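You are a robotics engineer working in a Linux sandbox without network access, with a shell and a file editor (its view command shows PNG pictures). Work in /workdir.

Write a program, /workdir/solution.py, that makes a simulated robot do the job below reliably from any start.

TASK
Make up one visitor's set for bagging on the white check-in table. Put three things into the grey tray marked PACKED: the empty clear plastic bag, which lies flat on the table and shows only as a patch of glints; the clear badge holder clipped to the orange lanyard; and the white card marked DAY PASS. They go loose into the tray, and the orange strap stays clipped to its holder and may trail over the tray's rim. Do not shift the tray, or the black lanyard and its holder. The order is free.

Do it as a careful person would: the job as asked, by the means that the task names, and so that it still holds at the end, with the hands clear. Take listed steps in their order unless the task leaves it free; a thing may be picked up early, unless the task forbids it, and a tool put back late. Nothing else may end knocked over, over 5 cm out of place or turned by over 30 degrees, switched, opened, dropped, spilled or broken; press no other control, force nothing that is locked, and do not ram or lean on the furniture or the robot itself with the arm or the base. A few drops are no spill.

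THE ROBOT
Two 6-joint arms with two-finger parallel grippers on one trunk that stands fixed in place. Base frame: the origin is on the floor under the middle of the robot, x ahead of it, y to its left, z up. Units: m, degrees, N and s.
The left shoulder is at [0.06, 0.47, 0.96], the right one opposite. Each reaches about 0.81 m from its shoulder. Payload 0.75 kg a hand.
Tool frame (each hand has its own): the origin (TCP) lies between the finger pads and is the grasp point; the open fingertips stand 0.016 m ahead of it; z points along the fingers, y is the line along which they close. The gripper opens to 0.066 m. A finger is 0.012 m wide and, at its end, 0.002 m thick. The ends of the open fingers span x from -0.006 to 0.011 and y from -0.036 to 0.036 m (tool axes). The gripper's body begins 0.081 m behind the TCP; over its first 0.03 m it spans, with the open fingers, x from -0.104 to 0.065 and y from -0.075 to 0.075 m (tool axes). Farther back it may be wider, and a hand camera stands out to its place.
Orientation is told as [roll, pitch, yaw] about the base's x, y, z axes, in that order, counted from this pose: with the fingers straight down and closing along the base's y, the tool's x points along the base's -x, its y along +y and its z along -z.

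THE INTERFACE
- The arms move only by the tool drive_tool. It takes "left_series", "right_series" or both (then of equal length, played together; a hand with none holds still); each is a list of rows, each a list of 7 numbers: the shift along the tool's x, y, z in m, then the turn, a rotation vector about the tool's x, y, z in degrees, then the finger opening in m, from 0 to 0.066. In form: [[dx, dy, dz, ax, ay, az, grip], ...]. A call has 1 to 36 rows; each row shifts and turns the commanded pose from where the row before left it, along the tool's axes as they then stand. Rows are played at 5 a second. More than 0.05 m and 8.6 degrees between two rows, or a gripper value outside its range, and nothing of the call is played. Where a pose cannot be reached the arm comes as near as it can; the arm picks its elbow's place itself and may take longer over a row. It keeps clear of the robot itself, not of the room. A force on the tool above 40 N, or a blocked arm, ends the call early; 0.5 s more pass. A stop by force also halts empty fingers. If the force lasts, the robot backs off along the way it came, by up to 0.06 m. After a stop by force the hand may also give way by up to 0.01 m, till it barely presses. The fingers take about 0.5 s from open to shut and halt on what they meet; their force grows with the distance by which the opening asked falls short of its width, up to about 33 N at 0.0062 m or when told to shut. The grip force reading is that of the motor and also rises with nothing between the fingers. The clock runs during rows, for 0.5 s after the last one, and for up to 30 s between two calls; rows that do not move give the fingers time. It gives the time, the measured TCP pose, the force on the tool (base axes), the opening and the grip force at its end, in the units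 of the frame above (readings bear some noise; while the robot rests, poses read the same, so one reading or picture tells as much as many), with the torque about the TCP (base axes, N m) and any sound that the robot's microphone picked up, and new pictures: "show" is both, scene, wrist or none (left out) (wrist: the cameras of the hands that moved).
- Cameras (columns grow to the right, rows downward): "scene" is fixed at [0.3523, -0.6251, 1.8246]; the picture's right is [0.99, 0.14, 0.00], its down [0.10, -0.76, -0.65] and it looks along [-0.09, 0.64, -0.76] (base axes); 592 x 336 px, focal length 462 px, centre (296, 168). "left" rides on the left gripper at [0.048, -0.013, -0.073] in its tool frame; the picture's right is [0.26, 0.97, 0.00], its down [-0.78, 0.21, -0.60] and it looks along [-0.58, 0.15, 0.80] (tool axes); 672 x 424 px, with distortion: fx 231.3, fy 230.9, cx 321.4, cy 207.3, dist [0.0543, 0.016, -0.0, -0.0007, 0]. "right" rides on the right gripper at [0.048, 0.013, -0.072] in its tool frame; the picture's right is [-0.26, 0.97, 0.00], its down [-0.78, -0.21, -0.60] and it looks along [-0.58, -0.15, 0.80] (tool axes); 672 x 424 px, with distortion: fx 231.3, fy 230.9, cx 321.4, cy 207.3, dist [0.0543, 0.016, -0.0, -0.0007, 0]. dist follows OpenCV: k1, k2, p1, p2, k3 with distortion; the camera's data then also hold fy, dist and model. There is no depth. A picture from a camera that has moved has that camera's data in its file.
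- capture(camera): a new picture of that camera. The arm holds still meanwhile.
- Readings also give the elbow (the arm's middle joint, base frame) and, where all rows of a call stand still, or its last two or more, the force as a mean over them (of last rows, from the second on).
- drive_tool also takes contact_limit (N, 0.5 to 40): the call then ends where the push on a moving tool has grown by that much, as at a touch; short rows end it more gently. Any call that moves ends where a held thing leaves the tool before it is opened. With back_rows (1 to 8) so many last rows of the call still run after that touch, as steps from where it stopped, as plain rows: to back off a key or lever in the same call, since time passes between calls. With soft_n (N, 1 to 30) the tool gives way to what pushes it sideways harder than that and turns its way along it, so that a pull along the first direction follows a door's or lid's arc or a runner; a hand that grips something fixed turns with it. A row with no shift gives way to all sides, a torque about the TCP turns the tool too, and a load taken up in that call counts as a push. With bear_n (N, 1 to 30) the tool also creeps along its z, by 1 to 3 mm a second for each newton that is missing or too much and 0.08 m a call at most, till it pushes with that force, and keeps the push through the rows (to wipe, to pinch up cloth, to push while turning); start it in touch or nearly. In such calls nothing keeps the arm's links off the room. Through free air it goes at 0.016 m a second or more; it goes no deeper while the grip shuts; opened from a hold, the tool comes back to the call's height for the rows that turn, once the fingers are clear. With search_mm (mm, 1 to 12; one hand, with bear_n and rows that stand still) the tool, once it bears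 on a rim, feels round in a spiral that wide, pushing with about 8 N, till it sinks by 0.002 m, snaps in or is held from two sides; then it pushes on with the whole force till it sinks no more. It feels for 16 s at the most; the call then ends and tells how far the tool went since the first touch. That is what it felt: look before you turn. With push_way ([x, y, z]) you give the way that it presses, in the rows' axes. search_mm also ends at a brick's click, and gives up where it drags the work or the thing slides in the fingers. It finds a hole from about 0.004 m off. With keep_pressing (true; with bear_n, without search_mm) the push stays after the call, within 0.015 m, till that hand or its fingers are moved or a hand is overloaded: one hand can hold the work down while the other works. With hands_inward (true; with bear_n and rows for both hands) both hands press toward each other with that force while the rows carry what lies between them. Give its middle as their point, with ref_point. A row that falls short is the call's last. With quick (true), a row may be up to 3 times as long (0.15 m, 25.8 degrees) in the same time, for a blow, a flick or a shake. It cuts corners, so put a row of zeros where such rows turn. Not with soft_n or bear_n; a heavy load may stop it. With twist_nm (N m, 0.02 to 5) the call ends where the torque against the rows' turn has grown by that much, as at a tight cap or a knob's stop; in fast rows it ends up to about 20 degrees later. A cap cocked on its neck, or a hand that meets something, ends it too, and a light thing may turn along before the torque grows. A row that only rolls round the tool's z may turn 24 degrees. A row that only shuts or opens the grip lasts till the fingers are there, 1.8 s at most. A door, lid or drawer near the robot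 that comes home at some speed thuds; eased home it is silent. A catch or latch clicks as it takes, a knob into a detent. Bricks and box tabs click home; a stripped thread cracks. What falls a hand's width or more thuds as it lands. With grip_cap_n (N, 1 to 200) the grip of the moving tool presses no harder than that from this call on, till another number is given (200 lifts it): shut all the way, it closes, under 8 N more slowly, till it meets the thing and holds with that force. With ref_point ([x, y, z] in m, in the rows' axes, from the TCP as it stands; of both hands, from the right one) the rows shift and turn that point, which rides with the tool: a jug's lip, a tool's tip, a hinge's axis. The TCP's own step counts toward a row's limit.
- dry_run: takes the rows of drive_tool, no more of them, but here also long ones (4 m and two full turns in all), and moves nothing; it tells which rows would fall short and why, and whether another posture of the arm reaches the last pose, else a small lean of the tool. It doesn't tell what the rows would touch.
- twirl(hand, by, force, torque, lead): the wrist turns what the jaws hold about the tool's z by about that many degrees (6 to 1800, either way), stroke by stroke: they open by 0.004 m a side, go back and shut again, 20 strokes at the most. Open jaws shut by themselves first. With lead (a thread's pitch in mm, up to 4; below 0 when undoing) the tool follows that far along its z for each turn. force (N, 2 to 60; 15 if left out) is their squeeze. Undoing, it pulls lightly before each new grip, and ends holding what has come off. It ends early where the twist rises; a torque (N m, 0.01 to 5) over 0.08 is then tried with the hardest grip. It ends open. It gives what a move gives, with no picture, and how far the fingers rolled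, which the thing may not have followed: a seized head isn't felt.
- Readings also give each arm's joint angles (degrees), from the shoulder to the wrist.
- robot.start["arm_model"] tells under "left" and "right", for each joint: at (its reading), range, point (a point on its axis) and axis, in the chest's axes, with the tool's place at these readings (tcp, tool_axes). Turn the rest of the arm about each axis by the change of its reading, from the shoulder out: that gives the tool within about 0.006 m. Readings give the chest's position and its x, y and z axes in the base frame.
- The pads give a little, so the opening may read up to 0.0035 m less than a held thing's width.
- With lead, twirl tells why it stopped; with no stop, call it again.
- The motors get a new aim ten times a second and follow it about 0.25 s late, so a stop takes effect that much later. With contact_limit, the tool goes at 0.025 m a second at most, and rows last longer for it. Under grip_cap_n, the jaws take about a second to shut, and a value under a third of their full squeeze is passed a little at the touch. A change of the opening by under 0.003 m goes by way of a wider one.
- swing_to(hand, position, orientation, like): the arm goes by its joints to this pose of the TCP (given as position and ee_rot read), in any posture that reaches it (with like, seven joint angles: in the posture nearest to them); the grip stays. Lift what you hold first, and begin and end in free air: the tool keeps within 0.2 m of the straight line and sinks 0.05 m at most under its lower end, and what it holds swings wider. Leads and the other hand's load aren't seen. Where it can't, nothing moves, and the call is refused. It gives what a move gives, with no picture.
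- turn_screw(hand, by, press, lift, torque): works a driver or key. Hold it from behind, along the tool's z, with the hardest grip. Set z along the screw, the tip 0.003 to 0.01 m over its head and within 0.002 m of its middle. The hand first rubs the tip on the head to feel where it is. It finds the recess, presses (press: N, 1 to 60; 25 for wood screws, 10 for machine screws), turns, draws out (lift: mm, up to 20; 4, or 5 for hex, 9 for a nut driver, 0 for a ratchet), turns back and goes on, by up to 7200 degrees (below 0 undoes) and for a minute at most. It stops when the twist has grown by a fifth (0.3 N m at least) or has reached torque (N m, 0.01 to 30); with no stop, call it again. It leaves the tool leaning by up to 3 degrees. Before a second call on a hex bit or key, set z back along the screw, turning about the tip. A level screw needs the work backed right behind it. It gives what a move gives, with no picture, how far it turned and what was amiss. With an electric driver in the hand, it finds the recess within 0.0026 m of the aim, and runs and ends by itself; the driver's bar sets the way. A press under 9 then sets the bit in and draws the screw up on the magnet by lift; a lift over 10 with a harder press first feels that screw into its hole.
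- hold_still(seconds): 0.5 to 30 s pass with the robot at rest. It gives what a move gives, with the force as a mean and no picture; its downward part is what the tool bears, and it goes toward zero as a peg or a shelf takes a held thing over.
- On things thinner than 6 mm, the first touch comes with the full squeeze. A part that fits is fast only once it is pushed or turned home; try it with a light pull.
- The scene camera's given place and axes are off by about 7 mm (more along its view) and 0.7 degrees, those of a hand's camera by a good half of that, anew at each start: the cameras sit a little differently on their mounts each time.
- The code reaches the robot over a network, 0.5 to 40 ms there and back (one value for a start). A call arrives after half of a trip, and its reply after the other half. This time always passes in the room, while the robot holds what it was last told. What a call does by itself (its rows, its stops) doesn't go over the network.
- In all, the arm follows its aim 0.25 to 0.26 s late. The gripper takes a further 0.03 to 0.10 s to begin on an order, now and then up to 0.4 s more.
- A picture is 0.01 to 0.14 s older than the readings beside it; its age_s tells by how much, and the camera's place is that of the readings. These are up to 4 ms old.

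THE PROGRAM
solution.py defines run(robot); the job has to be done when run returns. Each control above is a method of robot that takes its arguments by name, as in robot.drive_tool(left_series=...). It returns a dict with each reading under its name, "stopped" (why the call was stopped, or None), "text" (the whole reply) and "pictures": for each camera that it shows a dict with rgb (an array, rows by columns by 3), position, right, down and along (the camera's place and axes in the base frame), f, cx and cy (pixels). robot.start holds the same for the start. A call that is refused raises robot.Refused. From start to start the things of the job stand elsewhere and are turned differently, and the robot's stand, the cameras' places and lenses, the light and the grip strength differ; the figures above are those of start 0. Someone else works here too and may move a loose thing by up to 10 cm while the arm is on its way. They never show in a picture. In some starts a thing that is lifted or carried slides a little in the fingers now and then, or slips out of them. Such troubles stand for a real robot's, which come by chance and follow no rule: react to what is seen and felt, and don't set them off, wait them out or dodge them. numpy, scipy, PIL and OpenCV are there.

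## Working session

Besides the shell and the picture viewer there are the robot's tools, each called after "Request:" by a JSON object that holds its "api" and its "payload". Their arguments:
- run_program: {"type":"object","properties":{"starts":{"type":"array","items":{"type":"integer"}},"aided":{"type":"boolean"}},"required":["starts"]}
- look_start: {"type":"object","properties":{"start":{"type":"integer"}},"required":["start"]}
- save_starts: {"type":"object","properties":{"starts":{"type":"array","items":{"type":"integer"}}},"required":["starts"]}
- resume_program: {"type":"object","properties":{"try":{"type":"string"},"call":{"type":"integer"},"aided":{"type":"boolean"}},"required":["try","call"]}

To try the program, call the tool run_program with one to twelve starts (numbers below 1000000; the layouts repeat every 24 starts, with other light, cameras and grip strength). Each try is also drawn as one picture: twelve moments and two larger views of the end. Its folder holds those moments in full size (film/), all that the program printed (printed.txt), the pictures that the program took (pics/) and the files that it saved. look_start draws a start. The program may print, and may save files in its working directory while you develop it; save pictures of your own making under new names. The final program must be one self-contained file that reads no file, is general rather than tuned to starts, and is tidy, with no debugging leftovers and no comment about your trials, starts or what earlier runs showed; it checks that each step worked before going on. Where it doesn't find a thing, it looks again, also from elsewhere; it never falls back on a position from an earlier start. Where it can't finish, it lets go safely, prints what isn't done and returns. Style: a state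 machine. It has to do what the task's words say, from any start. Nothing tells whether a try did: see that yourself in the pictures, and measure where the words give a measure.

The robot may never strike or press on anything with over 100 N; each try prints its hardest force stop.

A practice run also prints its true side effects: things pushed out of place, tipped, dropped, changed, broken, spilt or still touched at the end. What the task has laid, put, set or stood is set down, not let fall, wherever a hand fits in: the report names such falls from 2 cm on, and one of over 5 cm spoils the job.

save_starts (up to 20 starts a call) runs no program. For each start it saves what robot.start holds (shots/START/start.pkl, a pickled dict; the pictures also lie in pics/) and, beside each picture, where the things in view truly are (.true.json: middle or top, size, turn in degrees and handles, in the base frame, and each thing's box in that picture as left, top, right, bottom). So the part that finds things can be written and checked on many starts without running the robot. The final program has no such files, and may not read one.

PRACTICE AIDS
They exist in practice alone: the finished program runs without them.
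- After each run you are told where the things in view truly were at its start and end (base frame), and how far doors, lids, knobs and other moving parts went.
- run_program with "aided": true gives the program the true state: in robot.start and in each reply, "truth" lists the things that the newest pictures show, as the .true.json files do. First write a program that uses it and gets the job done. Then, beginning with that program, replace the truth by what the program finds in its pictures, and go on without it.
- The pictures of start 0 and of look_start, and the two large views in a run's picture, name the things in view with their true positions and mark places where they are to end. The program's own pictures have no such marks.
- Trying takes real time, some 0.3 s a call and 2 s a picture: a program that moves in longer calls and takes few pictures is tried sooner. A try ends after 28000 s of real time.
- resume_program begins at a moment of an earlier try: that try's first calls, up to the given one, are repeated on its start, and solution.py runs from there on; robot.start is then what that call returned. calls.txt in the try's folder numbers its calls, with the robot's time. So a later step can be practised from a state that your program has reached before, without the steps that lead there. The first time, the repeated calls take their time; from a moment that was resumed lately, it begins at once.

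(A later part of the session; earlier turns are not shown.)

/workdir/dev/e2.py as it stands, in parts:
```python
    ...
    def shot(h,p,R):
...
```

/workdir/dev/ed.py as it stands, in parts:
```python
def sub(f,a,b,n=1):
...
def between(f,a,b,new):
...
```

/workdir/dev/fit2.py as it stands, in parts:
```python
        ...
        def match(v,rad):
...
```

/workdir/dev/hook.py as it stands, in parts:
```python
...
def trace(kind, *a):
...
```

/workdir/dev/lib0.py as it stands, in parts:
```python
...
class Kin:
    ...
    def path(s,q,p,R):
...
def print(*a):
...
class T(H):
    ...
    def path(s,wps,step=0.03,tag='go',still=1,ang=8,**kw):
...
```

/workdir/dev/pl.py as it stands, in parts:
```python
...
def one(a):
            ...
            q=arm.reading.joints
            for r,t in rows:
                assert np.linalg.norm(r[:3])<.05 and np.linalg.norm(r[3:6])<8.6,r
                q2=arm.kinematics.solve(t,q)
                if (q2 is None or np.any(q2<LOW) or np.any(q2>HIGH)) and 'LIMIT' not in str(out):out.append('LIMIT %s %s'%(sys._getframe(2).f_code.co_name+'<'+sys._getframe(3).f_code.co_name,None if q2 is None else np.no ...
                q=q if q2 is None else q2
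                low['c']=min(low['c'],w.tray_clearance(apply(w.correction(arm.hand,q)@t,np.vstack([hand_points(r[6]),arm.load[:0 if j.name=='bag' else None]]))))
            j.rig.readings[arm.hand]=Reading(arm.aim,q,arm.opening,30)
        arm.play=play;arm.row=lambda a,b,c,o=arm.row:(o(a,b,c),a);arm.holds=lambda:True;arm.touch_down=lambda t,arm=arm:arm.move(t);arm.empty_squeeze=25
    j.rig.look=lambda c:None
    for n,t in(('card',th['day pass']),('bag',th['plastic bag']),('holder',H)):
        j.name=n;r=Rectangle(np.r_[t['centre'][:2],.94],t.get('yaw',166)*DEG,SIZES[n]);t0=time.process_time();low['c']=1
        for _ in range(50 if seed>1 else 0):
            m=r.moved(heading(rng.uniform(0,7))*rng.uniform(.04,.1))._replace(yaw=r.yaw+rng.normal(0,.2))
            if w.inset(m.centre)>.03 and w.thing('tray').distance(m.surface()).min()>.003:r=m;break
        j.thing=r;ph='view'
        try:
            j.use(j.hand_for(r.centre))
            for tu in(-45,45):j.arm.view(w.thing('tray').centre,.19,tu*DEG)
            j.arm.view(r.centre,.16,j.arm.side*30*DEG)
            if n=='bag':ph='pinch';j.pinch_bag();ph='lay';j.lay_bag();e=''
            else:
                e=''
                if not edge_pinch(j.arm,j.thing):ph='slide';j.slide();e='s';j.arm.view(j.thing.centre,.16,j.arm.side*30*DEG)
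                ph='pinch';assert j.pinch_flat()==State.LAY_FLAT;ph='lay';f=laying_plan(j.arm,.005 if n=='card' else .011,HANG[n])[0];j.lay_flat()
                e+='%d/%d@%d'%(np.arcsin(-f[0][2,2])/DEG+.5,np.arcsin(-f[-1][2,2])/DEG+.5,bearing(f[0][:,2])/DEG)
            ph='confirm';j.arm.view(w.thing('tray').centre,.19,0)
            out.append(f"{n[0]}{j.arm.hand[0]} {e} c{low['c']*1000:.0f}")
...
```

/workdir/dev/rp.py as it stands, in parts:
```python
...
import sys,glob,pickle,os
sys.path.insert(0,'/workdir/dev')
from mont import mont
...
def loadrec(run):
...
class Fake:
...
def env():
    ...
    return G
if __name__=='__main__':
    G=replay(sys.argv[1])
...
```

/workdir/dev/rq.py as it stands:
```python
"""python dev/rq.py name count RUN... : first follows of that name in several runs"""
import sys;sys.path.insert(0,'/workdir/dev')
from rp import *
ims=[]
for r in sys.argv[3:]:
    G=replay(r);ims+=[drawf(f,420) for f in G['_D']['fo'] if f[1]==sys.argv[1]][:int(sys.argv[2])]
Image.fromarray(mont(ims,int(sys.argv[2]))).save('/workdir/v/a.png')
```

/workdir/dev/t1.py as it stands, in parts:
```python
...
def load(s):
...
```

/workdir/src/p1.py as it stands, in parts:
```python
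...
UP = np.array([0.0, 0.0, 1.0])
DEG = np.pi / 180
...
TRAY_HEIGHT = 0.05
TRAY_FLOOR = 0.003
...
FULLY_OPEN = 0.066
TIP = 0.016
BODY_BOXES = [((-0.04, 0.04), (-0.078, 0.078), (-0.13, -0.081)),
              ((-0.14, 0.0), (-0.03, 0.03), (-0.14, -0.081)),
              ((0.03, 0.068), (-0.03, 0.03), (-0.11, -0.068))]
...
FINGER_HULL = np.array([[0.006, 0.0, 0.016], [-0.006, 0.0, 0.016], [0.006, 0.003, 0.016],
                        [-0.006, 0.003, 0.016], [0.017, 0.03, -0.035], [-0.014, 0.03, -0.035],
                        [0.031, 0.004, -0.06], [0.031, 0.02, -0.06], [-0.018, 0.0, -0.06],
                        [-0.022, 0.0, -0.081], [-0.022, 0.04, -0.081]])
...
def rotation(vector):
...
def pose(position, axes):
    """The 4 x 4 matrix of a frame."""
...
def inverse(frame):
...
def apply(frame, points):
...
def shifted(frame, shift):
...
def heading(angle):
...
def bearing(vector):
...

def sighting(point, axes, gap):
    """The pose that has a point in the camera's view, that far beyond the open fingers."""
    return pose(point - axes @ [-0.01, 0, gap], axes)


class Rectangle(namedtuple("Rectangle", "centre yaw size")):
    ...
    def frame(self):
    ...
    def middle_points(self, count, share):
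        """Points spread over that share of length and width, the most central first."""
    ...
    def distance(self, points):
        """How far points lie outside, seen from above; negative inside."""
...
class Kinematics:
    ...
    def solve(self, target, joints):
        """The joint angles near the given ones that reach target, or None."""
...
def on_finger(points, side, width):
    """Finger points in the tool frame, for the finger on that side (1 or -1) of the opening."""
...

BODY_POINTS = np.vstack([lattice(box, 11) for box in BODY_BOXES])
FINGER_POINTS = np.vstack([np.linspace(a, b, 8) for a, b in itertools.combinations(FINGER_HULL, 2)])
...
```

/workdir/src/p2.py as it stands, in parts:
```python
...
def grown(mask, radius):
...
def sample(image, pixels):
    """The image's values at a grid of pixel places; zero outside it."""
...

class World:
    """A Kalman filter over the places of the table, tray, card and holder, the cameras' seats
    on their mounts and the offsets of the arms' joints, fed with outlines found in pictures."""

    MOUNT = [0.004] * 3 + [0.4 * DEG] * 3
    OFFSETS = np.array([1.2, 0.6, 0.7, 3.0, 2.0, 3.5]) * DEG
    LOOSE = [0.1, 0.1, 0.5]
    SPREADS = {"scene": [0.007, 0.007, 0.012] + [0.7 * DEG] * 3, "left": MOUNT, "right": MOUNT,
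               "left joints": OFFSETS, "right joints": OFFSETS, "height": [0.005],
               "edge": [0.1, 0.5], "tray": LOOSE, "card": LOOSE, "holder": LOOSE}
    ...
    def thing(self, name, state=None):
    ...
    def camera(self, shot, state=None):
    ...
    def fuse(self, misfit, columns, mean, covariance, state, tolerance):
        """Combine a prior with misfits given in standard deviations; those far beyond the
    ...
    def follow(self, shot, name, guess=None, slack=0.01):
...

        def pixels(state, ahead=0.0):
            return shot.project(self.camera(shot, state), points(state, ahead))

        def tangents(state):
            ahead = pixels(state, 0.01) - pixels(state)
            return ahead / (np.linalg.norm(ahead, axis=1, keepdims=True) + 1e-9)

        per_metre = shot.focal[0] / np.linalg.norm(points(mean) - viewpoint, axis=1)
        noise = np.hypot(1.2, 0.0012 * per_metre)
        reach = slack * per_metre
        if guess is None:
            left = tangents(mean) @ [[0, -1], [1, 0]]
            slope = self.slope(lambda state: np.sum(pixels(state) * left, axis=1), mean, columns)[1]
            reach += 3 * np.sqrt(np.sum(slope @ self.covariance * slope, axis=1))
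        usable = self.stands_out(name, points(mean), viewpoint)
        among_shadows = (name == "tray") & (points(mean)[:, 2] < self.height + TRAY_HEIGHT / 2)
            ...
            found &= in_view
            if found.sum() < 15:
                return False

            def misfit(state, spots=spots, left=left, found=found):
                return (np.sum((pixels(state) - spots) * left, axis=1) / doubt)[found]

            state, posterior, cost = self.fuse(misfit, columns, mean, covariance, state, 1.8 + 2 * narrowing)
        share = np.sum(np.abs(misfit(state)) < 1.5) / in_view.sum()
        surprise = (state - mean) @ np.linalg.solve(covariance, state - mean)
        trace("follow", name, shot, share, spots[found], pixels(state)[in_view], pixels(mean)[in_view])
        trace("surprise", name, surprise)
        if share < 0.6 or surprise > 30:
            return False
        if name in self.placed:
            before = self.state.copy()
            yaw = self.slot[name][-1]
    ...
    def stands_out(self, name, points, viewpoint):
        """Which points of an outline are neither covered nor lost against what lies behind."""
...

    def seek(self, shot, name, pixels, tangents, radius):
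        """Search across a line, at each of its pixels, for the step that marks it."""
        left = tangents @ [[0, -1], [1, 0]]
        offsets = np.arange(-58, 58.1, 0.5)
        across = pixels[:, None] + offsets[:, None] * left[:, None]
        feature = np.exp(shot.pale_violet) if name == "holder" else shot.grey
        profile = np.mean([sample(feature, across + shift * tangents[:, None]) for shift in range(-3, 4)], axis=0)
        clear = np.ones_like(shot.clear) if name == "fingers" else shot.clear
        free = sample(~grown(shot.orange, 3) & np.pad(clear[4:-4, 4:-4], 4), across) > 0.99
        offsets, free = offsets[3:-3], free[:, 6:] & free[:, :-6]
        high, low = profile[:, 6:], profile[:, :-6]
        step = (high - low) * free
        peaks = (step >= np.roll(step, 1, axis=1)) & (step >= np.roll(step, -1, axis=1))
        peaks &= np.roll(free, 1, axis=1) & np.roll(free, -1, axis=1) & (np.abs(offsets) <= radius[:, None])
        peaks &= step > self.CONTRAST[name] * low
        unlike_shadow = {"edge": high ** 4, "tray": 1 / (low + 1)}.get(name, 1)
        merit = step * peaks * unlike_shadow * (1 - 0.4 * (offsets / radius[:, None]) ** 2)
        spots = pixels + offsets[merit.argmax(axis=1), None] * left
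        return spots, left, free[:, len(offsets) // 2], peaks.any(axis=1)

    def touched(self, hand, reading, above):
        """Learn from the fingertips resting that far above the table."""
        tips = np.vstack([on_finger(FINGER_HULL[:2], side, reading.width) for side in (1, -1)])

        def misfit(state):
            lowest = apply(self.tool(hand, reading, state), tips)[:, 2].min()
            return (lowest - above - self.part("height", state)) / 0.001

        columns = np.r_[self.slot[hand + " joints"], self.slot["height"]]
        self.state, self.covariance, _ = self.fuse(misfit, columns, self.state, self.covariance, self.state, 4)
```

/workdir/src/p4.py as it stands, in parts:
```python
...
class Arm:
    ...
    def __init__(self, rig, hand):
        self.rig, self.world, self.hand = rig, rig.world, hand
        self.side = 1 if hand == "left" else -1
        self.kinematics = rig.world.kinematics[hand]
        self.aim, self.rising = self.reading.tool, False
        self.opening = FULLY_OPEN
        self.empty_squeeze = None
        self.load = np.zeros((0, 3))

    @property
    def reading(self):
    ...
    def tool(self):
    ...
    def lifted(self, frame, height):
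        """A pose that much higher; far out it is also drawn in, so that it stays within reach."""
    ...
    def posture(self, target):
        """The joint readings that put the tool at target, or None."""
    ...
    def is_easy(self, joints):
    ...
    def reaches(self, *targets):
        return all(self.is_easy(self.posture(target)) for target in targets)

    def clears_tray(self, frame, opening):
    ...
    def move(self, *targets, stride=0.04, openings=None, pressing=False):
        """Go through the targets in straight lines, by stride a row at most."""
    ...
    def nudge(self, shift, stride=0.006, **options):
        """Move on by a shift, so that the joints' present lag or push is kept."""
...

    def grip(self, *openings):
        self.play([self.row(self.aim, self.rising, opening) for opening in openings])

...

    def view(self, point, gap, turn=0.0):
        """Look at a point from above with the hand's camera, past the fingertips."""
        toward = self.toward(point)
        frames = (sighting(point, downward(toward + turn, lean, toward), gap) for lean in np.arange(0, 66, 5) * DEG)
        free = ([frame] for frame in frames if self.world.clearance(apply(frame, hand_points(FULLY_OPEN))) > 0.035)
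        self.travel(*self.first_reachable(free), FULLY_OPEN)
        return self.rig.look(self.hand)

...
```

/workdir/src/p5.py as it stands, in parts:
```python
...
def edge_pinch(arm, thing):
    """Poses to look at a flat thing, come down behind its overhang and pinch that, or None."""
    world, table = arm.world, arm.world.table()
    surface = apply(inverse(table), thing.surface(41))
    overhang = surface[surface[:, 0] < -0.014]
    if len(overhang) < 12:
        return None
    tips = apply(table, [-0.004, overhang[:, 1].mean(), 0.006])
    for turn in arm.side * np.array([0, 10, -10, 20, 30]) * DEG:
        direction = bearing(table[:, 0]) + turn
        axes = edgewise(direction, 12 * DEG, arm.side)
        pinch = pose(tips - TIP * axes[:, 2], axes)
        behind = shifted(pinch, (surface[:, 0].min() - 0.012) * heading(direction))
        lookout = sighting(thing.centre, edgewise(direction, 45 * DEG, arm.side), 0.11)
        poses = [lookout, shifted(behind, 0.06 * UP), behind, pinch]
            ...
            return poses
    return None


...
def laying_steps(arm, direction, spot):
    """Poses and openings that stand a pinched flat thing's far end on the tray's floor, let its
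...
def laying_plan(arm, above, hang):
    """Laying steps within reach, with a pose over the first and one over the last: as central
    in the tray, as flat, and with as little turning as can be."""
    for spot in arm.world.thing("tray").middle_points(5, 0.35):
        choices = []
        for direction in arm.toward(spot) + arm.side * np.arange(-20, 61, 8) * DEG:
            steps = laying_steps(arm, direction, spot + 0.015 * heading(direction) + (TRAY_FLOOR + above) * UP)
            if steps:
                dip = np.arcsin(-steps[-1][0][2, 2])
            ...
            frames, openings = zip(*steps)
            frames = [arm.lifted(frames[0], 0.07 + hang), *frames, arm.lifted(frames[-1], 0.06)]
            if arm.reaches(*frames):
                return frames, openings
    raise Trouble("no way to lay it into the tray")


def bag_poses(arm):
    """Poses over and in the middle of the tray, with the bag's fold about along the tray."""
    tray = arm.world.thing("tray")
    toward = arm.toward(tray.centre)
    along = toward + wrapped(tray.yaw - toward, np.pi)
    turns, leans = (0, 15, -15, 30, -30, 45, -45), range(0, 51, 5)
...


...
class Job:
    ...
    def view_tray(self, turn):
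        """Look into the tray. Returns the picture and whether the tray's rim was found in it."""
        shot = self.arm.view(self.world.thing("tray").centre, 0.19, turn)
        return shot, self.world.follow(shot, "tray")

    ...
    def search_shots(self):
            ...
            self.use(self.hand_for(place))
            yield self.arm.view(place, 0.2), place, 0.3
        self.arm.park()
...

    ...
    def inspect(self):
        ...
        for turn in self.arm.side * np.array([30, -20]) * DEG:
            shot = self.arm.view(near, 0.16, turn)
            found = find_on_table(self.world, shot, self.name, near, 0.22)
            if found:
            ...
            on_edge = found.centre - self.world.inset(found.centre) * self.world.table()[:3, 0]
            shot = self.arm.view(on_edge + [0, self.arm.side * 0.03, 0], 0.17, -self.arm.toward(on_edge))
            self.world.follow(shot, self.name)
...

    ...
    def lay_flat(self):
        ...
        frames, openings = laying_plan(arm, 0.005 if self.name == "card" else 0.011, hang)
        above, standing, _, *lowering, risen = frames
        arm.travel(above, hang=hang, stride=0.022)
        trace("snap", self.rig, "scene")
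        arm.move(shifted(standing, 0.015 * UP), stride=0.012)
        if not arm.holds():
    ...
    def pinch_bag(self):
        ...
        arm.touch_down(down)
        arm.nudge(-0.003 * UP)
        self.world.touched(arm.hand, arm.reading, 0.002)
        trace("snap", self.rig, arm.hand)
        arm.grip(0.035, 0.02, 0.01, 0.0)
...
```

View /workdir/v/a.png

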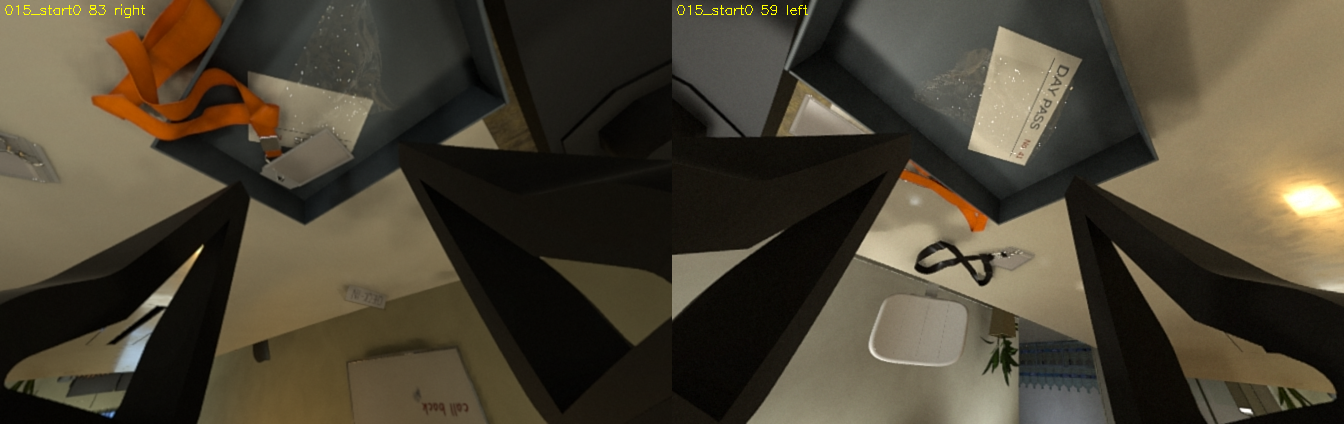

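```bash
cd /workdir; cat > dev/hw.py <<'E'
import pickle,glob,sys,numpy as np
for d in sorted(sum([glob.glob(f'/workdir/runs/{a}_*') for a in sys.argv[1:]],[])):
    R=pickle.load(open(d+'/rec.pkl','rb'));out=[];on=0
    for i,(n,kw,o) in enumerate(R):
        if 'right_series' not in kw:continue
        if kw['right_series'][-1][6]==0 and o['right_width']>.001:on=4
        if on:
            on-=1;tr=o.get('truth') or [];tr=tr.get('things',[]) if isinstance(tr,dict) else tr
            t=[t for t in tr if t['name']=="orange lanyard's badge holder"]
            out.append('z%d w%.1f'%(o['right_position'][2]*1000-940,o['right_width']*1000)+(' t%s %s'%(t[0]['tilt'],[round(z*1000-940) for z in t[0]['foot_top_z']]) if t else ''))
    print(d.split('/')[-1],' | '.join(out[2:]))
E
python dev/hw.py 014 015; python - <<'E'
import json
for c in ['scene','right']:
  for t in json.load(open(f'/workdir/shots/0/pics/000_{c}.true.json'))['things']: print(c,{k:v for k,v in t.items() if k not in('box','corners')})
E
```

```text
014_start1 z208 w2.0 t39 [138, 209] | z84 w2.0 t40 [13, 85] | z84 w2.0 t39 [15, 85] | z84 w8.1 t45 [2, 78] | z60 w25.1 t22 [3, 33] | z117 w25.1 t22 [3, 33]
014_start10 z202 w2.0 t33 [138, 198] | z96 w2.2 t29 [37, 90] | z75 w5.0 t14 [38, 68] | z74 w7.4 t33 [1, 66] | z60 w23.4 t20 [0, 47] | z120 w23.4 t20 [0, 47]
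014_start19 z195 w2.1 t39 [136, 206] | z74 w2.1 t40 [13, 84] | z69 w2.1 t39 [9, 79] | z67 w8.1 t39 [1, 81] | z51 w25.2 t13 [3, 22] | z108 w25.2 t13 [3, 22]
014_start9 z204 w1.9 t40 [140, 210] | z81 w1.9 t40 [17, 87] | z75 w1.9 t40 [11, 81] | z75 w8.1 t43 [2, 75] | z61 w21.1 t23 [1, 53] | z121 w21.1 t23 [1, 53]
015_start0 z208 w1.9 t38 [142, 210] | z91 w0.0 t17 [3, 27] | z91 w30.0 t17 [3, 27] | z189 w65.9 t17 [3, 27]
015_start11 z204 w2.0 t40 [138, 207] | z82 w2.0 t40 [15, 86] | z76 w2.0 t39 [10, 80] | z76 w8.0 t41 [1, 79] | z57 w25.2 t8 [3, 16] | z113 w25.2 t8 [3, 16]
015_start2 z208 w2.1 t39 [138, 207] | z92 w2.1 t39 [22, 90] | z78 w2.1 t39 [9, 77] | z76 w8.1 t39 [1, 76] | z61 w25.2 t8 [2, 23] | z119 w25.2 t8 [2, 23]
015_start3 z205 w2.0 t40 [142, 212] | z89 w2.0 t39 [26, 96] | z79 w2.0 t39 [16, 85] | z76 w8.3 t43 [2, 75] | z64 w21.1 t14 [10, 42] | z119 w21.1 t13 [10, 42]
015_start4 z205 w2.3 t39 [137, 207] | z88 w2.3 t39 [20, 89] | z74 w2.3 t38 [8, 76] | z74 w8.5 t39 [1, 77] | z56 w25.5 t12 [3, 21] | z114 w25.5 t12 [3, 21]
015_start5 z192 w2.1 t30 [141, 197] | z78 w2.1 t29 [26, 81] | z63 w2.1 t30 [11, 66] | z61 w8.1 t31 [1, 65] | z60 w21.3 t15 [1, 36] | z115 w21.3 t15 [1, 36]
015_start7 z208 w2.1 t40 [135, 207] | z95 w2.1 t39 [22, 93] | z90 w2.4 t35 [22, 88] | z77 w8.7 t37 [1, 73] | z64 w25.5 t17 [3, 28] | z120 w25.5 t17 [3, 28]
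015_start8 z199 w2.2 t30 [139, 196] | z81 w2.2 t30 [23, 79] | z66 w2.2 t29 [10, 64] | z64 w8.5 t26 [11, 60] | z64 w21.5 t11 [9, 36] | z120 w21.5 t11 [9, 36]
scene {'name': 'plastic bag', 'centre': [0.568, 0.213, 0.941], 'top_z': 0.943, 'own_corners': [[0.628, 0.147, 0.943], [0.652, 0.244, 0.941], [0.509, 0.279, 0.94], [0.485, 0.182, 0.941]], 'lies_open': 1.0}
scene {'name': 'packed tray', 'centre': [0.36, 0.007, 0.965], 'size': [0.2, 0.26, 0.05], 'yaw': 87.0, 'tilt': 0, 'foot_top_z': [0.94, 0.99]}
scene {'name': "orange lanyard's badge holder", 'centre': [0.282, -0.18, 0.942], 'size': [0.104, 0.072, 0.003], 'yaw': 180.0, 'tilt': 0, 'foot_top_z': [0.94, 0.943]}
scene {'name': 'day pass', 'centre': [0.354, 0.235, 0.94], 'size': [0.127, 0.076, 0.0], 'yaw': -56.0, 'tilt': 0, 'foot_top_z': [0.94, 0.94]}
scene {'name': 'swivel ring', 'centre': [0.355, -0.17, 0.942], 'moves': 'turns', 'axis': [0.93, 0.36, -0.01], 'pivot': [0.346, -0.173, 0.942], 'now': 0.0, 'shut_open': [0.0, 360.0]}
scene {'name': 'tape crimp', 'centre': [0.373, -0.163, 0.942], 'moves': 'turns', 'axis': [-0.36, 0.93, 0.0], 'pivot': [0.361, -0.167, 0.942], 'now': -0.6, 'shut_open': [-170.0, 170.0]}
scene {'name': 'orange lanyard', 'centre': [0.388, -0.161, 0.947], 'top_z': 0.959, 'own_corners': [[0.391, -0.166, 0.941], [0.391, -0.166, 0.943], [0.384, -0.148, 0.943], [0.384, -0.148, 0.941]], 'lies_open': 0.75}
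scene {'name': 'short black lanyard', 'centre': [0.591, -0.324, 0.947], 'top_z': 0.964, 'own_corners': [[0.603, -0.23, 0.944], [0.621, -0.238, 0.946], [0.603, -0.23, 0.946], [0.621, -0.238, 0.944]], 'lies_open': 0.8}
right {'name': 'plastic bag', 'centre': [0.568, 0.213, 0.941], 'top_z': 0.943, 'own_corners': [[0.628, 0.147, 0.943], [0.652, 0.244, 0.941], [0.509, 0.279, 0.94], [0.485, 0.182, 0.941]], 'lies_open': 1.0}
right {'name': 'packed tray', 'centre': [0.36, 0.007, 0.965], 'size': [0.2, 0.26, 0.05], 'yaw': 87.0, 'tilt': 0, 'foot_top_z': [0.94, 0.99]}
right {'name': "orange lanyard's badge holder", 'centre': [0.282, -0.18, 0.942], 'size': [0.104, 0.072, 0.003], 'yaw': 180.0, 'tilt': 0, 'foot_top_z': [0.94, 0.943]}
right {'name': 'day pass', 'centre': [0.354, 0.235, 0.94], 'size': [0.127, 0.076, 0.0], 'yaw': -56.0, 'tilt': 0, 'foot_top_z': [0.94, 0.94]}
right {'name': 'swivel ring', 'centre': [0.355, -0.17, 0.942], 'moves': 'turns', 'axis': [0.93, 0.36, -0.01], 'pivot': [0.346, -0.173, 0.942], 'now': 0.0, 'shut_open': [0.0, 360.0]}
right {'name': 'tape crimp', 'centre': [0.373, -0.163, 0.942], 'moves': 'turns', 'axis': [-0.36, 0.93, 0.0], 'pivot': [0.361, -0.167, 0.942], 'now': -0.6, 'shut_open': [-170.0, 170.0]}
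right {'name': 'orange lanyard', 'centre': [0.388, -0.161, 0.947], 'top_z': 0.959, 'own_corners': [[0.391, -0.166, 0.941], [0.391, -0.166, 0.943], [0.384, -0.148, 0.943], [0.384, -0.148, 0.941]], 'lies_open': 0.75}
right {'name': 'short black lanyard', 'centre': [0.591, -0.324, 0.947], 'top_z': 0.964, 'own_corners': [[0.603, -0.23, 0.944], [0.621, -0.238, 0.946], [0.603, -0.23, 0.946], [0.621, -0.238, 0.944]], 'lies_open': 0.8}
```

```bash
cd /workdir; python - <<'E'
import pickle,glob,numpy as np
D=[]
for d in sorted(glob.glob('runs/01[345]_*')):
    R=pickle.load(open(d+'/rec.pkl','rb'));best=(0,)
    for i,(n,kw,o) in enumerate(R):
        for h in('left','right'):
            if h+'_series' in kw:
                f=np.linalg.norm(o[h+'_ft_force']);D.append((o[h+'_joint angles'][3],f));best=max(best,(round(f,1),h,i,o[h+'_joint angles'][3],o[h+'_ee_rot']))
    b=[(o['left_joint angles'][3],o['left_ee_rot'][1],o['left_width']) for n,kw,o in R if len(kw.get('left_series',[]))==4 and kw['left_series'][0][6]==.035]
    print(d[5:],best,b)
D=np.array(D)
for a in range(20,100,8):
    m=(D[:,0]>=a)&(D[:,0]<a+8)
    if m.any():print(a,m.sum(),np.percentile(D[m,1],[50,90,100]).round())
E
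```

```text
013_start1 (np.float64(30.0), 'left', 128, 36.0, [-1.8, -3.4, 9.1]) [(61.8, -25.2, 0.0018)]
013_start22 (np.float64(32.6), 'left', 40, 39.1, [-5.3, -16.2, 3.6]) [(65.6, -18.2, 0.002)]
013_start6 (np.float64(34.4), 'right', 78, 43.7, [-39.5, 3.8, 115.3]) [(56.1, -31.5, 0.0022)]
013_start9 (np.float64(35.7), 'right', 76, 46.5, [-34.7, 1.1, 136.2]) [(60.1, -35.7, 0.0018)]
014_start1 (np.float64(34.4), 'right', 98, 47.8, [-38.4, 4.8, 141.9]) [(52.5, -19.5, 0.002)]
014_start10 (np.float64(32.2), 'left', 58, 36.6, [5.7, -7.9, -79.9]) [(56.9, -21.0, 0.0018)]
014_start19 (np.float64(33.1), 'right', 96, 45.8, [-33.7, -1.0, 107.6]) [(54.8, -26.3, 0.0018)]
014_start9 (np.float64(33.6), 'right', 83, 50.3, [-42.7, -0.5, 162.2]) [(52.3, -30.3, 0.0019)]
015_start0 (np.float64(30.7), 'left', 53, 38.2, [-7.7, -6.4, -2.4]) [(61.3, -16.2, 0.0019)]
015_start11 (np.float64(33.1), 'right', 91, 36.1, [17.3, -17.3, 10.1]) [(62.2, -11.5, 0.0016)]
015_start2 (np.float64(35.9), 'right', 156, 38.4, [-3.0, -19.4, 58.4]) [(57.6, -12.3, 0.0), (55.8, -12.2, 0.0), (59.2, -12.1, 0.0), (55.7, -12.9, 0.0018)]
015_start3 (np.float64(29.2), 'right', 80, 54.0, [-6.2, -28.1, 60.7]) [(52.3, -29.8, 0.002)]
015_start4 (np.float64(32.2), 'right', 68, 37.8, [-51.0, 1.7, 101.2]) [(56.5, -13.2, 0.0021)]
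015_start5 (np.float64(37.6), 'left', 105, 37.0, [8.6, -0.2, -88.1]) [(49.8, -21.5, 0.0), (51.8, -19.3, 0.0), (51.2, -22.6, 0.0018)]
015_start7 (np.float64(34.8), 'right', 80, 40.9, [-39.9, 6.6, 112.0]) [(55.0, -8.6, 0.0021)]
015_start8 (np.float64(33.1), 'left', 41, 41.6, [-9.8, -14.4, 7.6]) [(53.7, -24.0, 0.0025)]
28 1 [27. 27. 27.]
36 124 [25. 34. 38.]
44 247 [22. 31. 36.]
52 178 [21. 29. 32.]
60 60 [11. 24. 28.]
68 41 [16. 20. 27.]
76 38 [10. 18. 20.]
84 75 [ 9. 17. 21.]
92 112 [12. 16. 23.]
```

```bash
cd /workdir; cat dev/ed.py; cp -r src dev/src_015; python - <<'E'
import sys;sys.path.insert(0,'dev')
from ed import *
# views
sub('p1','''def sighting(point, axes, gap):
    """The pose that has a point in the camera's view, that far beyond the open fingers."""
    return pose(point - axes @ [-0.01, 0, gap], axes)
''','''def sighting(point, axes, view):
    """The pose with these axes that has a point at the place view in its tool frame."""
    return pose(point - axes @ view, axes)
''')
sub('p1','''TIP = 0.016
''','''TIP = 0.016
LOW_VIEW, CLOSE_VIEW, WIDE_VIEW = (-0.01, 0, 0.11), (-0.015, 0, 0.16), (-0.06, 0, 0.21)
''')
sub('p4','def view(self, point, gap, turn=0.0):','def view(self, point, view, turn=0.0):')
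sub('p4','lean, toward), gap) for lean','lean, toward), view) for lean')
sub('p5','arm.side), 0.11)','arm.side), LOW_VIEW)')
sub('p5','.centre, 0.19, turn)','.centre, WIDE_VIEW, turn)')
sub('p5','view(place, 0.2)','view(place, WIDE_VIEW)')
sub('p5','view(near, 0.16, turn)','view(near, CLOSE_VIEW, turn)')
sub('p5','0.03, 0], 0.17, -self','0.03, 0], CLOSE_VIEW, -self')
# own body, caution
sub('p4','''        self.load = np.zeros((0, 3))
''','''        self.load = np.zeros((0, 3))
        self.caution = 0
''')
sub('p4','''        return all(self.is_easy(self.posture(target)) for target in targets)
''','''        """Whether all targets are easy on the joints and keep the hand off the arm's own foot."""
        for target in targets:
            room = np.linalg.norm(apply(target, BODY_POINTS) - self.kinematics.shoulder, axis=1).min()
            joints = self.posture(target) if room > 0.08 + 0.01 * self.caution else None
            if not self.is_easy(joints) or joints[2] < (40 + 6 * self.caution) * DEG:
                return False
        return True
''')
sub('p4','''                self.aim, self.rising = self.reading.tool, False
''','''                self.aim, self.rising = self.reading.tool, False
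                self.caution = (self.caution + 1) % 3
''')
E
sed -i 's/centre,\.19,/centre,WIDE_VIEW,/g; s/centre,\.16,/centre,CLOSE_VIEW,/g' dev/pl.py
sed -i 's/arm.empty_squeeze=25/arm.empty_squeeze=25;arm.caution=int(os.environ.get("CAU",0));arm.level_fingers=lambda:None/' dev/pl.py
for c in 0 2; do echo caution $c; CAU=$c OMP_NUM_THREADS=1 python dev/pl.py 0 1 2 5; done
```

```text
def sub(f,a,b,n=1):
    p=f'/workdir/src/{f}.py';s=open(p).read()
    assert s.count(a)==n,(f,s.count(a),a[:70])
    open(p,'w').write(s.replace(a,b))
def between(f,a,b,new):
    p=f'/workdir/src/{f}.py';s=open(p).read()
    assert s.count(a)==1,(f,s.count(a),a)
    i=s.index(a);j=s.index(b,i+1) if b else len(s)
    open(p,'w').write(s[:i]+new+s[j:])
caution 0
caution 2
4.0 card FAIL pinch TypeError("'NoneType' object is not subscriptable") [310. 392.] -70
4.2 card FAIL pinch TypeError("'NoneType' object is not subscriptable") [337. 456.] -80
9.5 holder FAIL lay Trouble('no way to lay it into the tray') [ 398. -169.] 182
```

```bash
cd /workdir; python - <<'E'
import sys;sys.path.insert(0,'dev')
from ed import *
between('p2','''        per_metre = shot.focal[0]''','''        share = np.sum''','''        def sideways(state, left):
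            return np.sum(pixels(state) * left, axis=1)

        per_metre = shot.focal[0] / np.linalg.norm(points(mean) - viewpoint, axis=1)
        noise = np.hypot(1.2, 0.0012 * per_metre)
        usable = self.stands_out(name, points(mean), viewpoint)
        among_shadows = (name == "tray") & (points(mean)[:, 2] < self.height + TRAY_HEIGHT / 2)
        doubt = np.where(among_shadows | (shot.name == "scene"), 0.06 * per_metre, noise)
        state = mean
        if guess is None and name != "fingers":
            merit, left, _ = self.steps(shot, name, pixels(mean), tangents(mean))
            slope = self.slope(lambda state: sideways(state, left), mean, columns)[1]
            state = mean + self.consensus(merit * usable[:, None], slope, noise, name)
        for narrowing in (1.0, 0.4, 0.1):
            merit, left, in_view = self.steps(shot, name, pixels(state), tangents(state))
            nearness = 1 - (ACROSS / (narrowing * slack * per_metre + 2 * noise)[:, None]) ** 2
            merit = merit * (nearness > 0) * (1.5 + nearness)
            spots = pixels(state) + ACROSS[merit.argmax(axis=1), None] * left
            in_view &= usable
            found = in_view & merit.any(axis=1)
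            if found.sum() < 15:
                return False

            def misfit(state, spots=spots, left=left, found=found):
                return ((sideways(state, left) - np.sum(spots * left, axis=1)) / doubt)[found]

            state, posterior, cost = self.fuse(misfit, columns, mean, covariance, state, 1.8 + 2 * narrowing)
''')
between('p2','''    def seek(self''','''    def touched(''','''    def steps(self, shot, name, pixels, tangents):
        """Search across a line, at each of its pixels, for steps that may mark it. Returns their
        merit at each offset to the left, that direction, and which of the pixels are in view."""
        left = tangents @ [[0, -1], [1, 0]]
        across = pixels[:, None] + ACROSS[:, None] * left[:, None]
        feature = np.exp(shot.pale_violet) if name == "holder" else shot.grey
        clear = {"fingers": np.ones_like(shot.clear), "tray": shot.clear}.get(
            name, shot.clear & ~grown(shot.orange, 3))
        sides = [across + gap * left[:, None] for gap in (1.5, -1.5)]
        high, low = (np.mean([sample(feature, side + shift * tangents[:, None]) for shift in range(-3, 4)], axis=0)
                     for side in sides)
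        free = np.all([sample(np.pad(clear[4:-4, 4:-4], 4), side) > 0.99 for side in sides], axis=0)
        step = (high - low) * free
        peaks = step > self.CONTRAST[name] * low
        for shift in (1, -1):
            peaks &= (step >= np.roll(step, shift, axis=1)) & np.roll(free, shift, axis=1)
        unlike_shadow = {"edge": step * high ** 4, "tray": np.tanh(step / (low + 1))}.get(name, step)
        return unlike_shadow * peaks, left, free[:, len(ACROSS) // 2]

    def consensus(self, merit, slope, noise, name):
        """The likely change of state that lays most of an outline on steps, by random trials."""
        points, places = np.nonzero(merit)
        if not len(points):
            return 0
        merit = merit / (merit.max(axis=1, keepdims=True) + 0.2 * merit.max())
        odds = merit[points, places].astype(float) ** 2
        picks = np.random.default_rng(0).choice(len(points), (3000, 6), p=odds / odds.sum())
        rows, offsets = points[picks], ACROSS[places[picks]]
        covariance = self.covariance.copy()
        covariance[self.slot[name], self.slot[name]] += (0.04 * np.array(self.SPREADS[name])) ** 2
        kernel = slope @ covariance @ slope.T
        among = kernel[rows[:, :, None], rows[:, None]] + noise[rows, None] ** 2 * np.eye(6)
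        weights = np.linalg.solve(among, offsets[..., None])
        met = np.searchsorted(ACROSS[:-1], np.sum(kernel[rows] * weights, axis=1))
        support = cv2.dilate(merit, np.ones((1, 13)))[np.arange(len(merit)), met].sum(axis=1)
        best = np.argmax(support - 0.2 * np.sum(weights[..., 0] * offsets, axis=1))
        return covariance @ slope[rows[best]].T @ weights[best, :, 0]

''')
sub('p2','''class World:
''','''ACROSS = np.arange(-70, 70.1, 0.5)


class World:
''')
E
cat > dev/ra.py <<'E'
"""replay many runs, print compact errors; python dev/ra.py pattern..."""
import sys,re,io,contextlib;sys.path.insert(0,'/workdir/dev')
from rp import *
from multiprocessing import Pool
def one(r):
    d,R=loadrec(r);G=env();G['_D']['path']=p=f'/tmp/rp_{r}.txt'
    try:
        with contextlib.redirect_stdout(io.StringIO()):G['run'](Fake(R))
    except End:pass
    out=r[:3]+'_'+r[9:]
    for l in open(p):
        l=l.strip();t=l.split()
        if t and t[0]=='follow' and (float(t[3])<.85 or float(t[7])>9):out+=f' {t[1][0]}{t[3]}/{t[5]}s{float(t[7]):.0f}'
        elif t and t[0]=='unmoved' and float(t[1])>15:out+=f' u{float(t[1]):.0f}'
        elif re.match('## (SLIDE|PINCH)',l):out+=' |'+t[1][0]+t[2][0]+''.join(re.findall(r'(\[[-\d, ]+\])',l)[:2]).replace(', ',' ')
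        elif 'Error' in l:out+=l
    return out
if __name__=='__main__':
    rs=[os.path.basename(d) for a in sys.argv[1:] for d in sorted(glob.glob(f'/workdir/runs/{a}*'))]
    for l in Pool(2).imap(one,rs):print(l,flush=True)
E
OMP_NUM_THREADS=1 python dev/ra.py 014 015
```

```text
014_1 e0.69/92s0 |Sc[2 3 -1][4 4 0] u1286 |Sc[3 -3 0][5 -1 0] |Pc[5 -2 0][6 -2 0] |Pb[6 2 -3][5 -1 0] |Ph[5 2 0][7 1 0]
014_10 e0.79/105s0 |Sc[-10 -17 1][-20 -16 1] |Pc[-6 -12 2][-17 -16 3] |Pb[1 -6 1][-4 -7 -1] |Ph[-1 -2 0][-1 -4 -1]
014_19 t0.84/67s0 c1.00/80s9 |Sc[0 -10 0][-1 -11 0] u22 u1254 |Sc[1 -9 0][0 -11 1] u528 |Pc[-1 -3 0][-1 -8 0] u16 u201
014_9 e0.79/105s0 |Sc[4 -6 -1][-1 -8 -1] |Pc[4 -6 0][0 -9 0] |Pb[2 -1 3][-1 -5 0] t0.72/31s0 |Ph[6 3 0][5 2 1]
015_0 e0.75/63s0 |Sc[-1 -3 0][-2 -3 0] |Pc[-2 -3 0][-2 -2 0] |Pb[-6 -4 3][-1 -4 0] |Ph[1 -2 0][1 -2 0] t0.83/30s0
015_11 u20 t0.64/25s0
015_2 |Sc[-3 4 -1][4 6 -1] |Pc[1 1 0][7 2 -1] u16 |Pb[9 0 5][0 -2 0] |Pb[-15 5 0][1 -2 0] |Pb[-7 4 -3][0 -2 0] t0.80/28s0 |Ph[4 3 1][6 4 1] t0.80/37s0
015_3 e0.81/108s0 |Sc[8 -2 0][7 -4 0] |Pc[8 -2 0][6 -4 0] |Pb[1 3 -1][3 -1 0] t0.79/34s0 |Ph[5 0 0][1 -2 0] t0.70/28s0
015_4 e0.80/106s0 |Sc[2 -8 0][-3 -4 -1] |Sc[7 -5 0][3 -7 0] |Pb[4 -4 5][3 -7 0] |Ph[2 -3 0][8 -2 0] t0.71/25s0
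015_5 |Sc[-2 -16 -1][-8 -18 -2] |Pc[-3 -13 -1][-8 -17 -2] t0.95/55s16 u31 |Pb[-1 -10 2][-2 -16 -1] u25 |Pb[-8 -12 0][-6 -11 -1] u31 u28 |Pb[5 -6 23][-5 -10 -1] u24 |Ph[6 -3 1][9 -4 0] t0.71/37s2
015_7 e0.78/104s0 |Sc[10 -5 0][7 -5 0] t0.81/34s0 |Pc[11 -4 0][9 -6 0] |Pb[10 -3 0][6 -3 0] |Ph[11 0 0][12 4 0] t0.82/37s1
015_8 f0.77/24s2 |Sc[9 0 1][8 -2 1] |Pc[9 -2 1][9 -4 2] |Pb[3 4 3][11 -2 1] |Ph[5 -3 0][8 -2 0]
```

```bash
cd /workdir; python dev/rq.py tray 3 015_start5 015_start11 >/dev/null; grep -v '^  [0-9]* [lr] ' /tmp/rp_015_start11.txt | cut -c1-150 | sed -n 15,50p
```

```text
## CHOOSE None thing None tray [7, 19, 0] edge 0.2503 -0.2 h 0.9400 [-0. -0. -0.  0. -0. -0.]
## SEARCH card thing None tray [7, 19, 0] edge 0.2503 -0.2 h 0.9400 [-0. -0. -0.  0. -0. -0.]
  4 capture scene
      card scene 0.97
      follow card share 1.00 n 80 surprise 0.0
      unmoved -0.02
## INSPECT card thing [4, 12, 1] tray [7, 18, 0] edge 0.2505 -0.2 h 0.9401 [-0. -0. -0.  0. -0. -0.]
      lag [12.2 36.4 18.9] [2.5 2.5 0.3]
  6 capture left
      follow tray share 1.00 n 49 surprise 2.5
      unmoved 3.87
      lag [-33.    2.1  -0.8] [ 0.8  2.5 -2.3]
  8 capture left
      follow tray share 0.95 n 41 surprise 0.8
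      unmoved 19.98
      lag [  2.9 -10.2  -8.3] [ 2.5 -0.9 -2.5]
  11 capture left
      card left 0.77
      follow card share 0.99 n 67 surprise 5.8
      unmoved 0.4
      lag [-185.3   30.5  -13.8] [ 1.8 -2.5 -2.5]
  13 capture left
      follow card share 0.99 n 76 surprise 0.0
      unmoved 3.97
## RECOVER card thing [4, -21, -5] tray [7, -22, -2] edge 0.2559 -0.5 h 0.9415 [-1.  -0.5  0.6  3.  -2.6  0.3]
## CONFIRM card thing [4, -21, -5] tray [7, -22, -2] edge 0.2559 -0.5 h 0.9415 [-1.  -0.5  0.6  3.  -2.6  0.3]
      lag [ -65.6 -139.8   25.8] [-0.7 -2.5 -2.5]
  16 capture left
      follow tray share 0.64 n 25 surprise 0.0
      unmoved 8.36
      card left 0.46
      lag [  86.5 -198.1   22.2] [ 2.5 -2.5 -0.7]
  18 capture left
      card left 0.23
      lag [ -12.2 -104.4   78.8] [ 1.  -2.5  2.5]
  20 capture left
```

View /workdir/v/a.png

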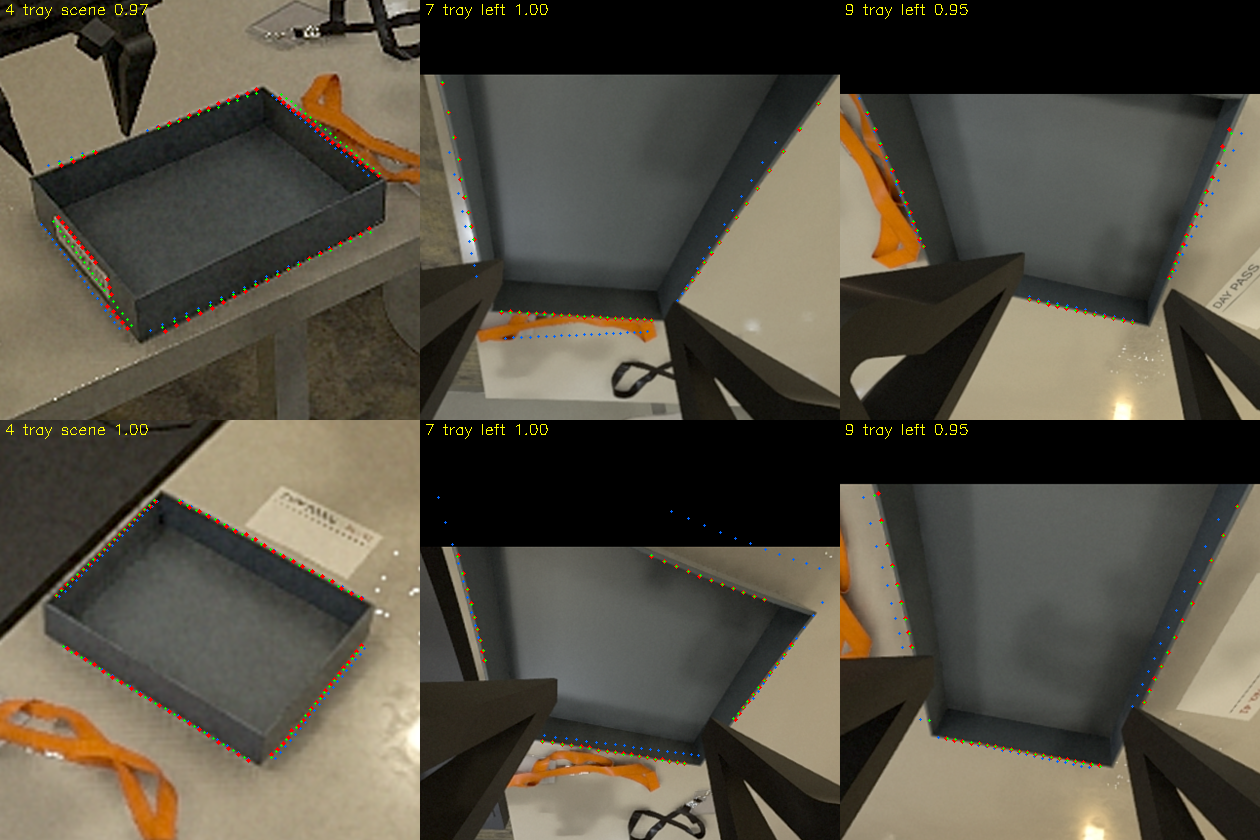

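```bash
cd /workdir; python - <<'E'
import sys;sys.path.insert(0,'dev')
from ed import *
sub('p2','''        among_shadows = (name == "tray") & (points(mean)[:, 2] < self.height + TRAY_HEIGHT / 2)
        doubt = np.where(among_shadows | (shot.name == "scene"), 0.06 * per_metre, noise)
''','''        doubt = np.hypot(noise, per_metre * self.vagueness(shot, name, points(mean), points(mean, 0.01)))
''')
sub('p2','''    def steps(self, shot''','''    def vagueness(self, shot, name, points, onward):
        """How little each point of an outline is trusted, in metres: the scene camera is far off,
        the tray's foot lies among shadows, and its walls shine when seen edge-on."""
        if shot.name == "scene" or name != "tray":
            return 0.06 if shot.name == "scene" else 0.0
        along = (onward - points) / np.linalg.norm(onward - points, axis=1, keepdims=True)
        edge_on = np.abs(np.cross(along, self.camera(shot)[:3, 3] - points)[:, 2]) < 0.07
        return np.where(points[:, 2] < self.height + TRAY_HEIGHT / 2, 0.06, 0.012 * edge_on)

    def steps(self, shot''')
# fingers level
sub('p1','''BODY_POINTS =''','''def tip_height(tool, side, width):
    return apply(tool, on_finger(FINGER_HULL[:2], side, width))[:, 2].min()


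BODY_POINTS =''')
sub('p2','''        tips = np.vstack([on_finger(FINGER_HULL[:2], side, reading.width) for side in (1, -1)])

        def misfit(state):
            lowest = apply(self.tool(hand, reading, state), tips)[:, 2].min()
''','''        def misfit(state):
            lowest = min(tip_height(self.tool(hand, reading, state), side, reading.width) for side in (1, -1))
''')
sub('p4','''    def grip(self''','''    def roll(self, angle):
        """Turn about the fingertips so that the finger on side 1 goes down."""
        pivot = pose([0, 0, TIP], np.eye(3))
        turn = pose(np.zeros(3), rotation([angle, 0, 0]))
        self.move(self.goal @ pivot @ turn @ inverse(pivot), stride=0.003, pressing=True)

    def level_fingers(self):
        """Rock the open fingers on the table from tip to tip, and so feel how both can rest on it."""
        felt = {}
        for side, angle in ((1, 4 * DEG), (-1, -8 * DEG)):
            self.roll(angle)
            felt[side] = tip_height(self.tool, side, self.reading.width)
        for _ in range(4):
            slant = self.tool[2, 1] - (felt[1] - felt[-1]) / self.reading.width
            trace("slant", slant / DEG, (felt[1] - felt[-1]) / self.reading.width / DEG)
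            if abs(slant) < 0.3 * DEG:
                break
            self.roll(np.clip(slant, -5 * DEG, 5 * DEG))

    def grip(self''')
sub('p5','''        arm.nudge(-0.003 * UP)
        self.world.touched(arm.hand, arm.reading, 0.002)
''','''        arm.level_fingers()
        arm.nudge(-0.005 * UP)
        self.world.touched(arm.hand, arm.reading, 0.002)
''')
# clip draw-back
sub('p5','''    """Laying steps within reach, with a pose over the first and one over the last: as central
    in the tray, as flat, and with as little turning as can be."""''','''    """Laying steps within reach, with poses that lead to them and away: as central in the
    tray, as flat, and with as little turning as can be. What hangs from the far end touches
    down farther on and is drawn out flat."""''')
sub('p5','''            steps = laying_steps(arm, direction, spot + 0.015 * heading(direction) + (TRAY_FLOOR + above) * UP)
''','''            onward = (0.015 - hang / 6) * heading(direction)
            steps = laying_steps(arm, direction, spot + onward + (TRAY_FLOOR + above) * UP)
''')
sub('p5','''            frames = [arm.lifted(frames[0], 0.07 + hang), *frames, arm.lifted(frames[-1], 0.06)]
''','''            near = shifted(frames[0], 0.014 * UP)
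            beyond = shifted(near, hang * (0.45 * heading(bearing(near[:, 2])) + 0.2 * UP))
            frames = [arm.lifted(beyond, 0.055 + 0.8 * hang), beyond, near, *frames, arm.lifted(frames[-1], 0.06)]
''')
sub('p5','''            if arm.reaches(*frames):
''','''            if tray.distance(apply(beyond, arm.load)).max() < -0.008 and arm.reaches(*frames):
''')
sub('p5','''    for spot in arm.world.thing("tray").middle_points(5, 0.35):
''','''    tray = arm.world.thing("tray")
    for spot in tray.middle_points(5, 0.35):
''')
sub('p5','above, standing, _, *lowering, risen = frames','above, beyond, near, standing, _, *lowering, risen = frames')
sub('p5','arm.move(shifted(standing, 0.015 * UP), stride=0.012)','arm.move(beyond, near, stride=0.01)')
E
for c in 0 1; do echo caution $c; CAU=$c OMP_NUM_THREADS=1 python dev/pl.py 0 1 2 5; done; OMP_NUM_THREADS=1 python dev/pl.py 1
```

```text
caution 0
10.1 hr 30/54@-1 c7
caution 1
4.1 card FAIL pinch TypeError("'NoneType' object is not subscriptable") [310. 392.] -70
10.1 hr 30/54@-1 c7
9.5 holder FAIL lay Trouble('no way to lay it into the tray') [ 398. -169.] 182
0.1 cl s36/51@2 c13 | bl  c47 | hr 39/45@-1 c15
1.1 cl s45/48@0 c14 | bl  c18 | hr 39/51@46 c17
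2.1 cl s39/51@10 c15 | bl  c14 | hr 36/48@11 c12
3.1 cl s36/51@15 c15 | bl  c43 | hr 36/48@24 c12
4.1 cl s42/48@6 c13 | bl  c30 | hr 39/48@34 c14
5.1 cl s30/57@10 c13 | bl  c20 | hr 33/54@10 c11
6.1 cl s45/48@0 c15 | bl  c16 | hr 39/51@34 c12
7.1 cl s36/51@3 c17 | bl  c32 | hr 39/51@29 c15
8.1 cl s45/48@7 c17 | bl  c39 | hr 36/48@74 c12
9.1 cl s36/51@20 c15 | bl  c17 | hr 36/48@48 c12
10.1 cl s36/51@-38 c15 | bl  c47 | hr 30/54@-1 c7
11.1 cl s39/51@-3 c14 | bl  c28 | hr 36/48@21 c11
12.1 cl s36/51@-3 c16 | bl  c21 | hr 39/51@16 c17
13.1 cl s36/51@1 c15 | bl  c30 | hr s39/51@8 c11
14.1 cl s42/48@4 c15 | bl  c31 | hr 39/48@2 c16
15.1 cl s39/51@-10 c14 | bl  c31 | hr 39/45@0 c14
16.1 cl s36/51@7 c12 | bl  c21 | hr s39/51@28 c11
17.1 cl s36/51@-2 c13 | bl  c20 | hr 39/51@24 c16
18.1 cl s39/51@-5 c14 | bl  c30 | hr s39/51@2 c12
19.1 cl s36/51@0 c16 | bl  c23 | hr 39/51@27 c15
20.1 cl s36/51@-52 c14 | bl  c25 | hr 36/48@36 c10
21.1 cl s36/51@-8 c15 | bl  c15 | hr 36/39@12 c14
22.1 cl s42/48@0 c12 | bl  c30 | hr 39/51@12 c16
23.1 cl s42/48@1 c16 | bl  c41 | hr 39/48@10 c14
```

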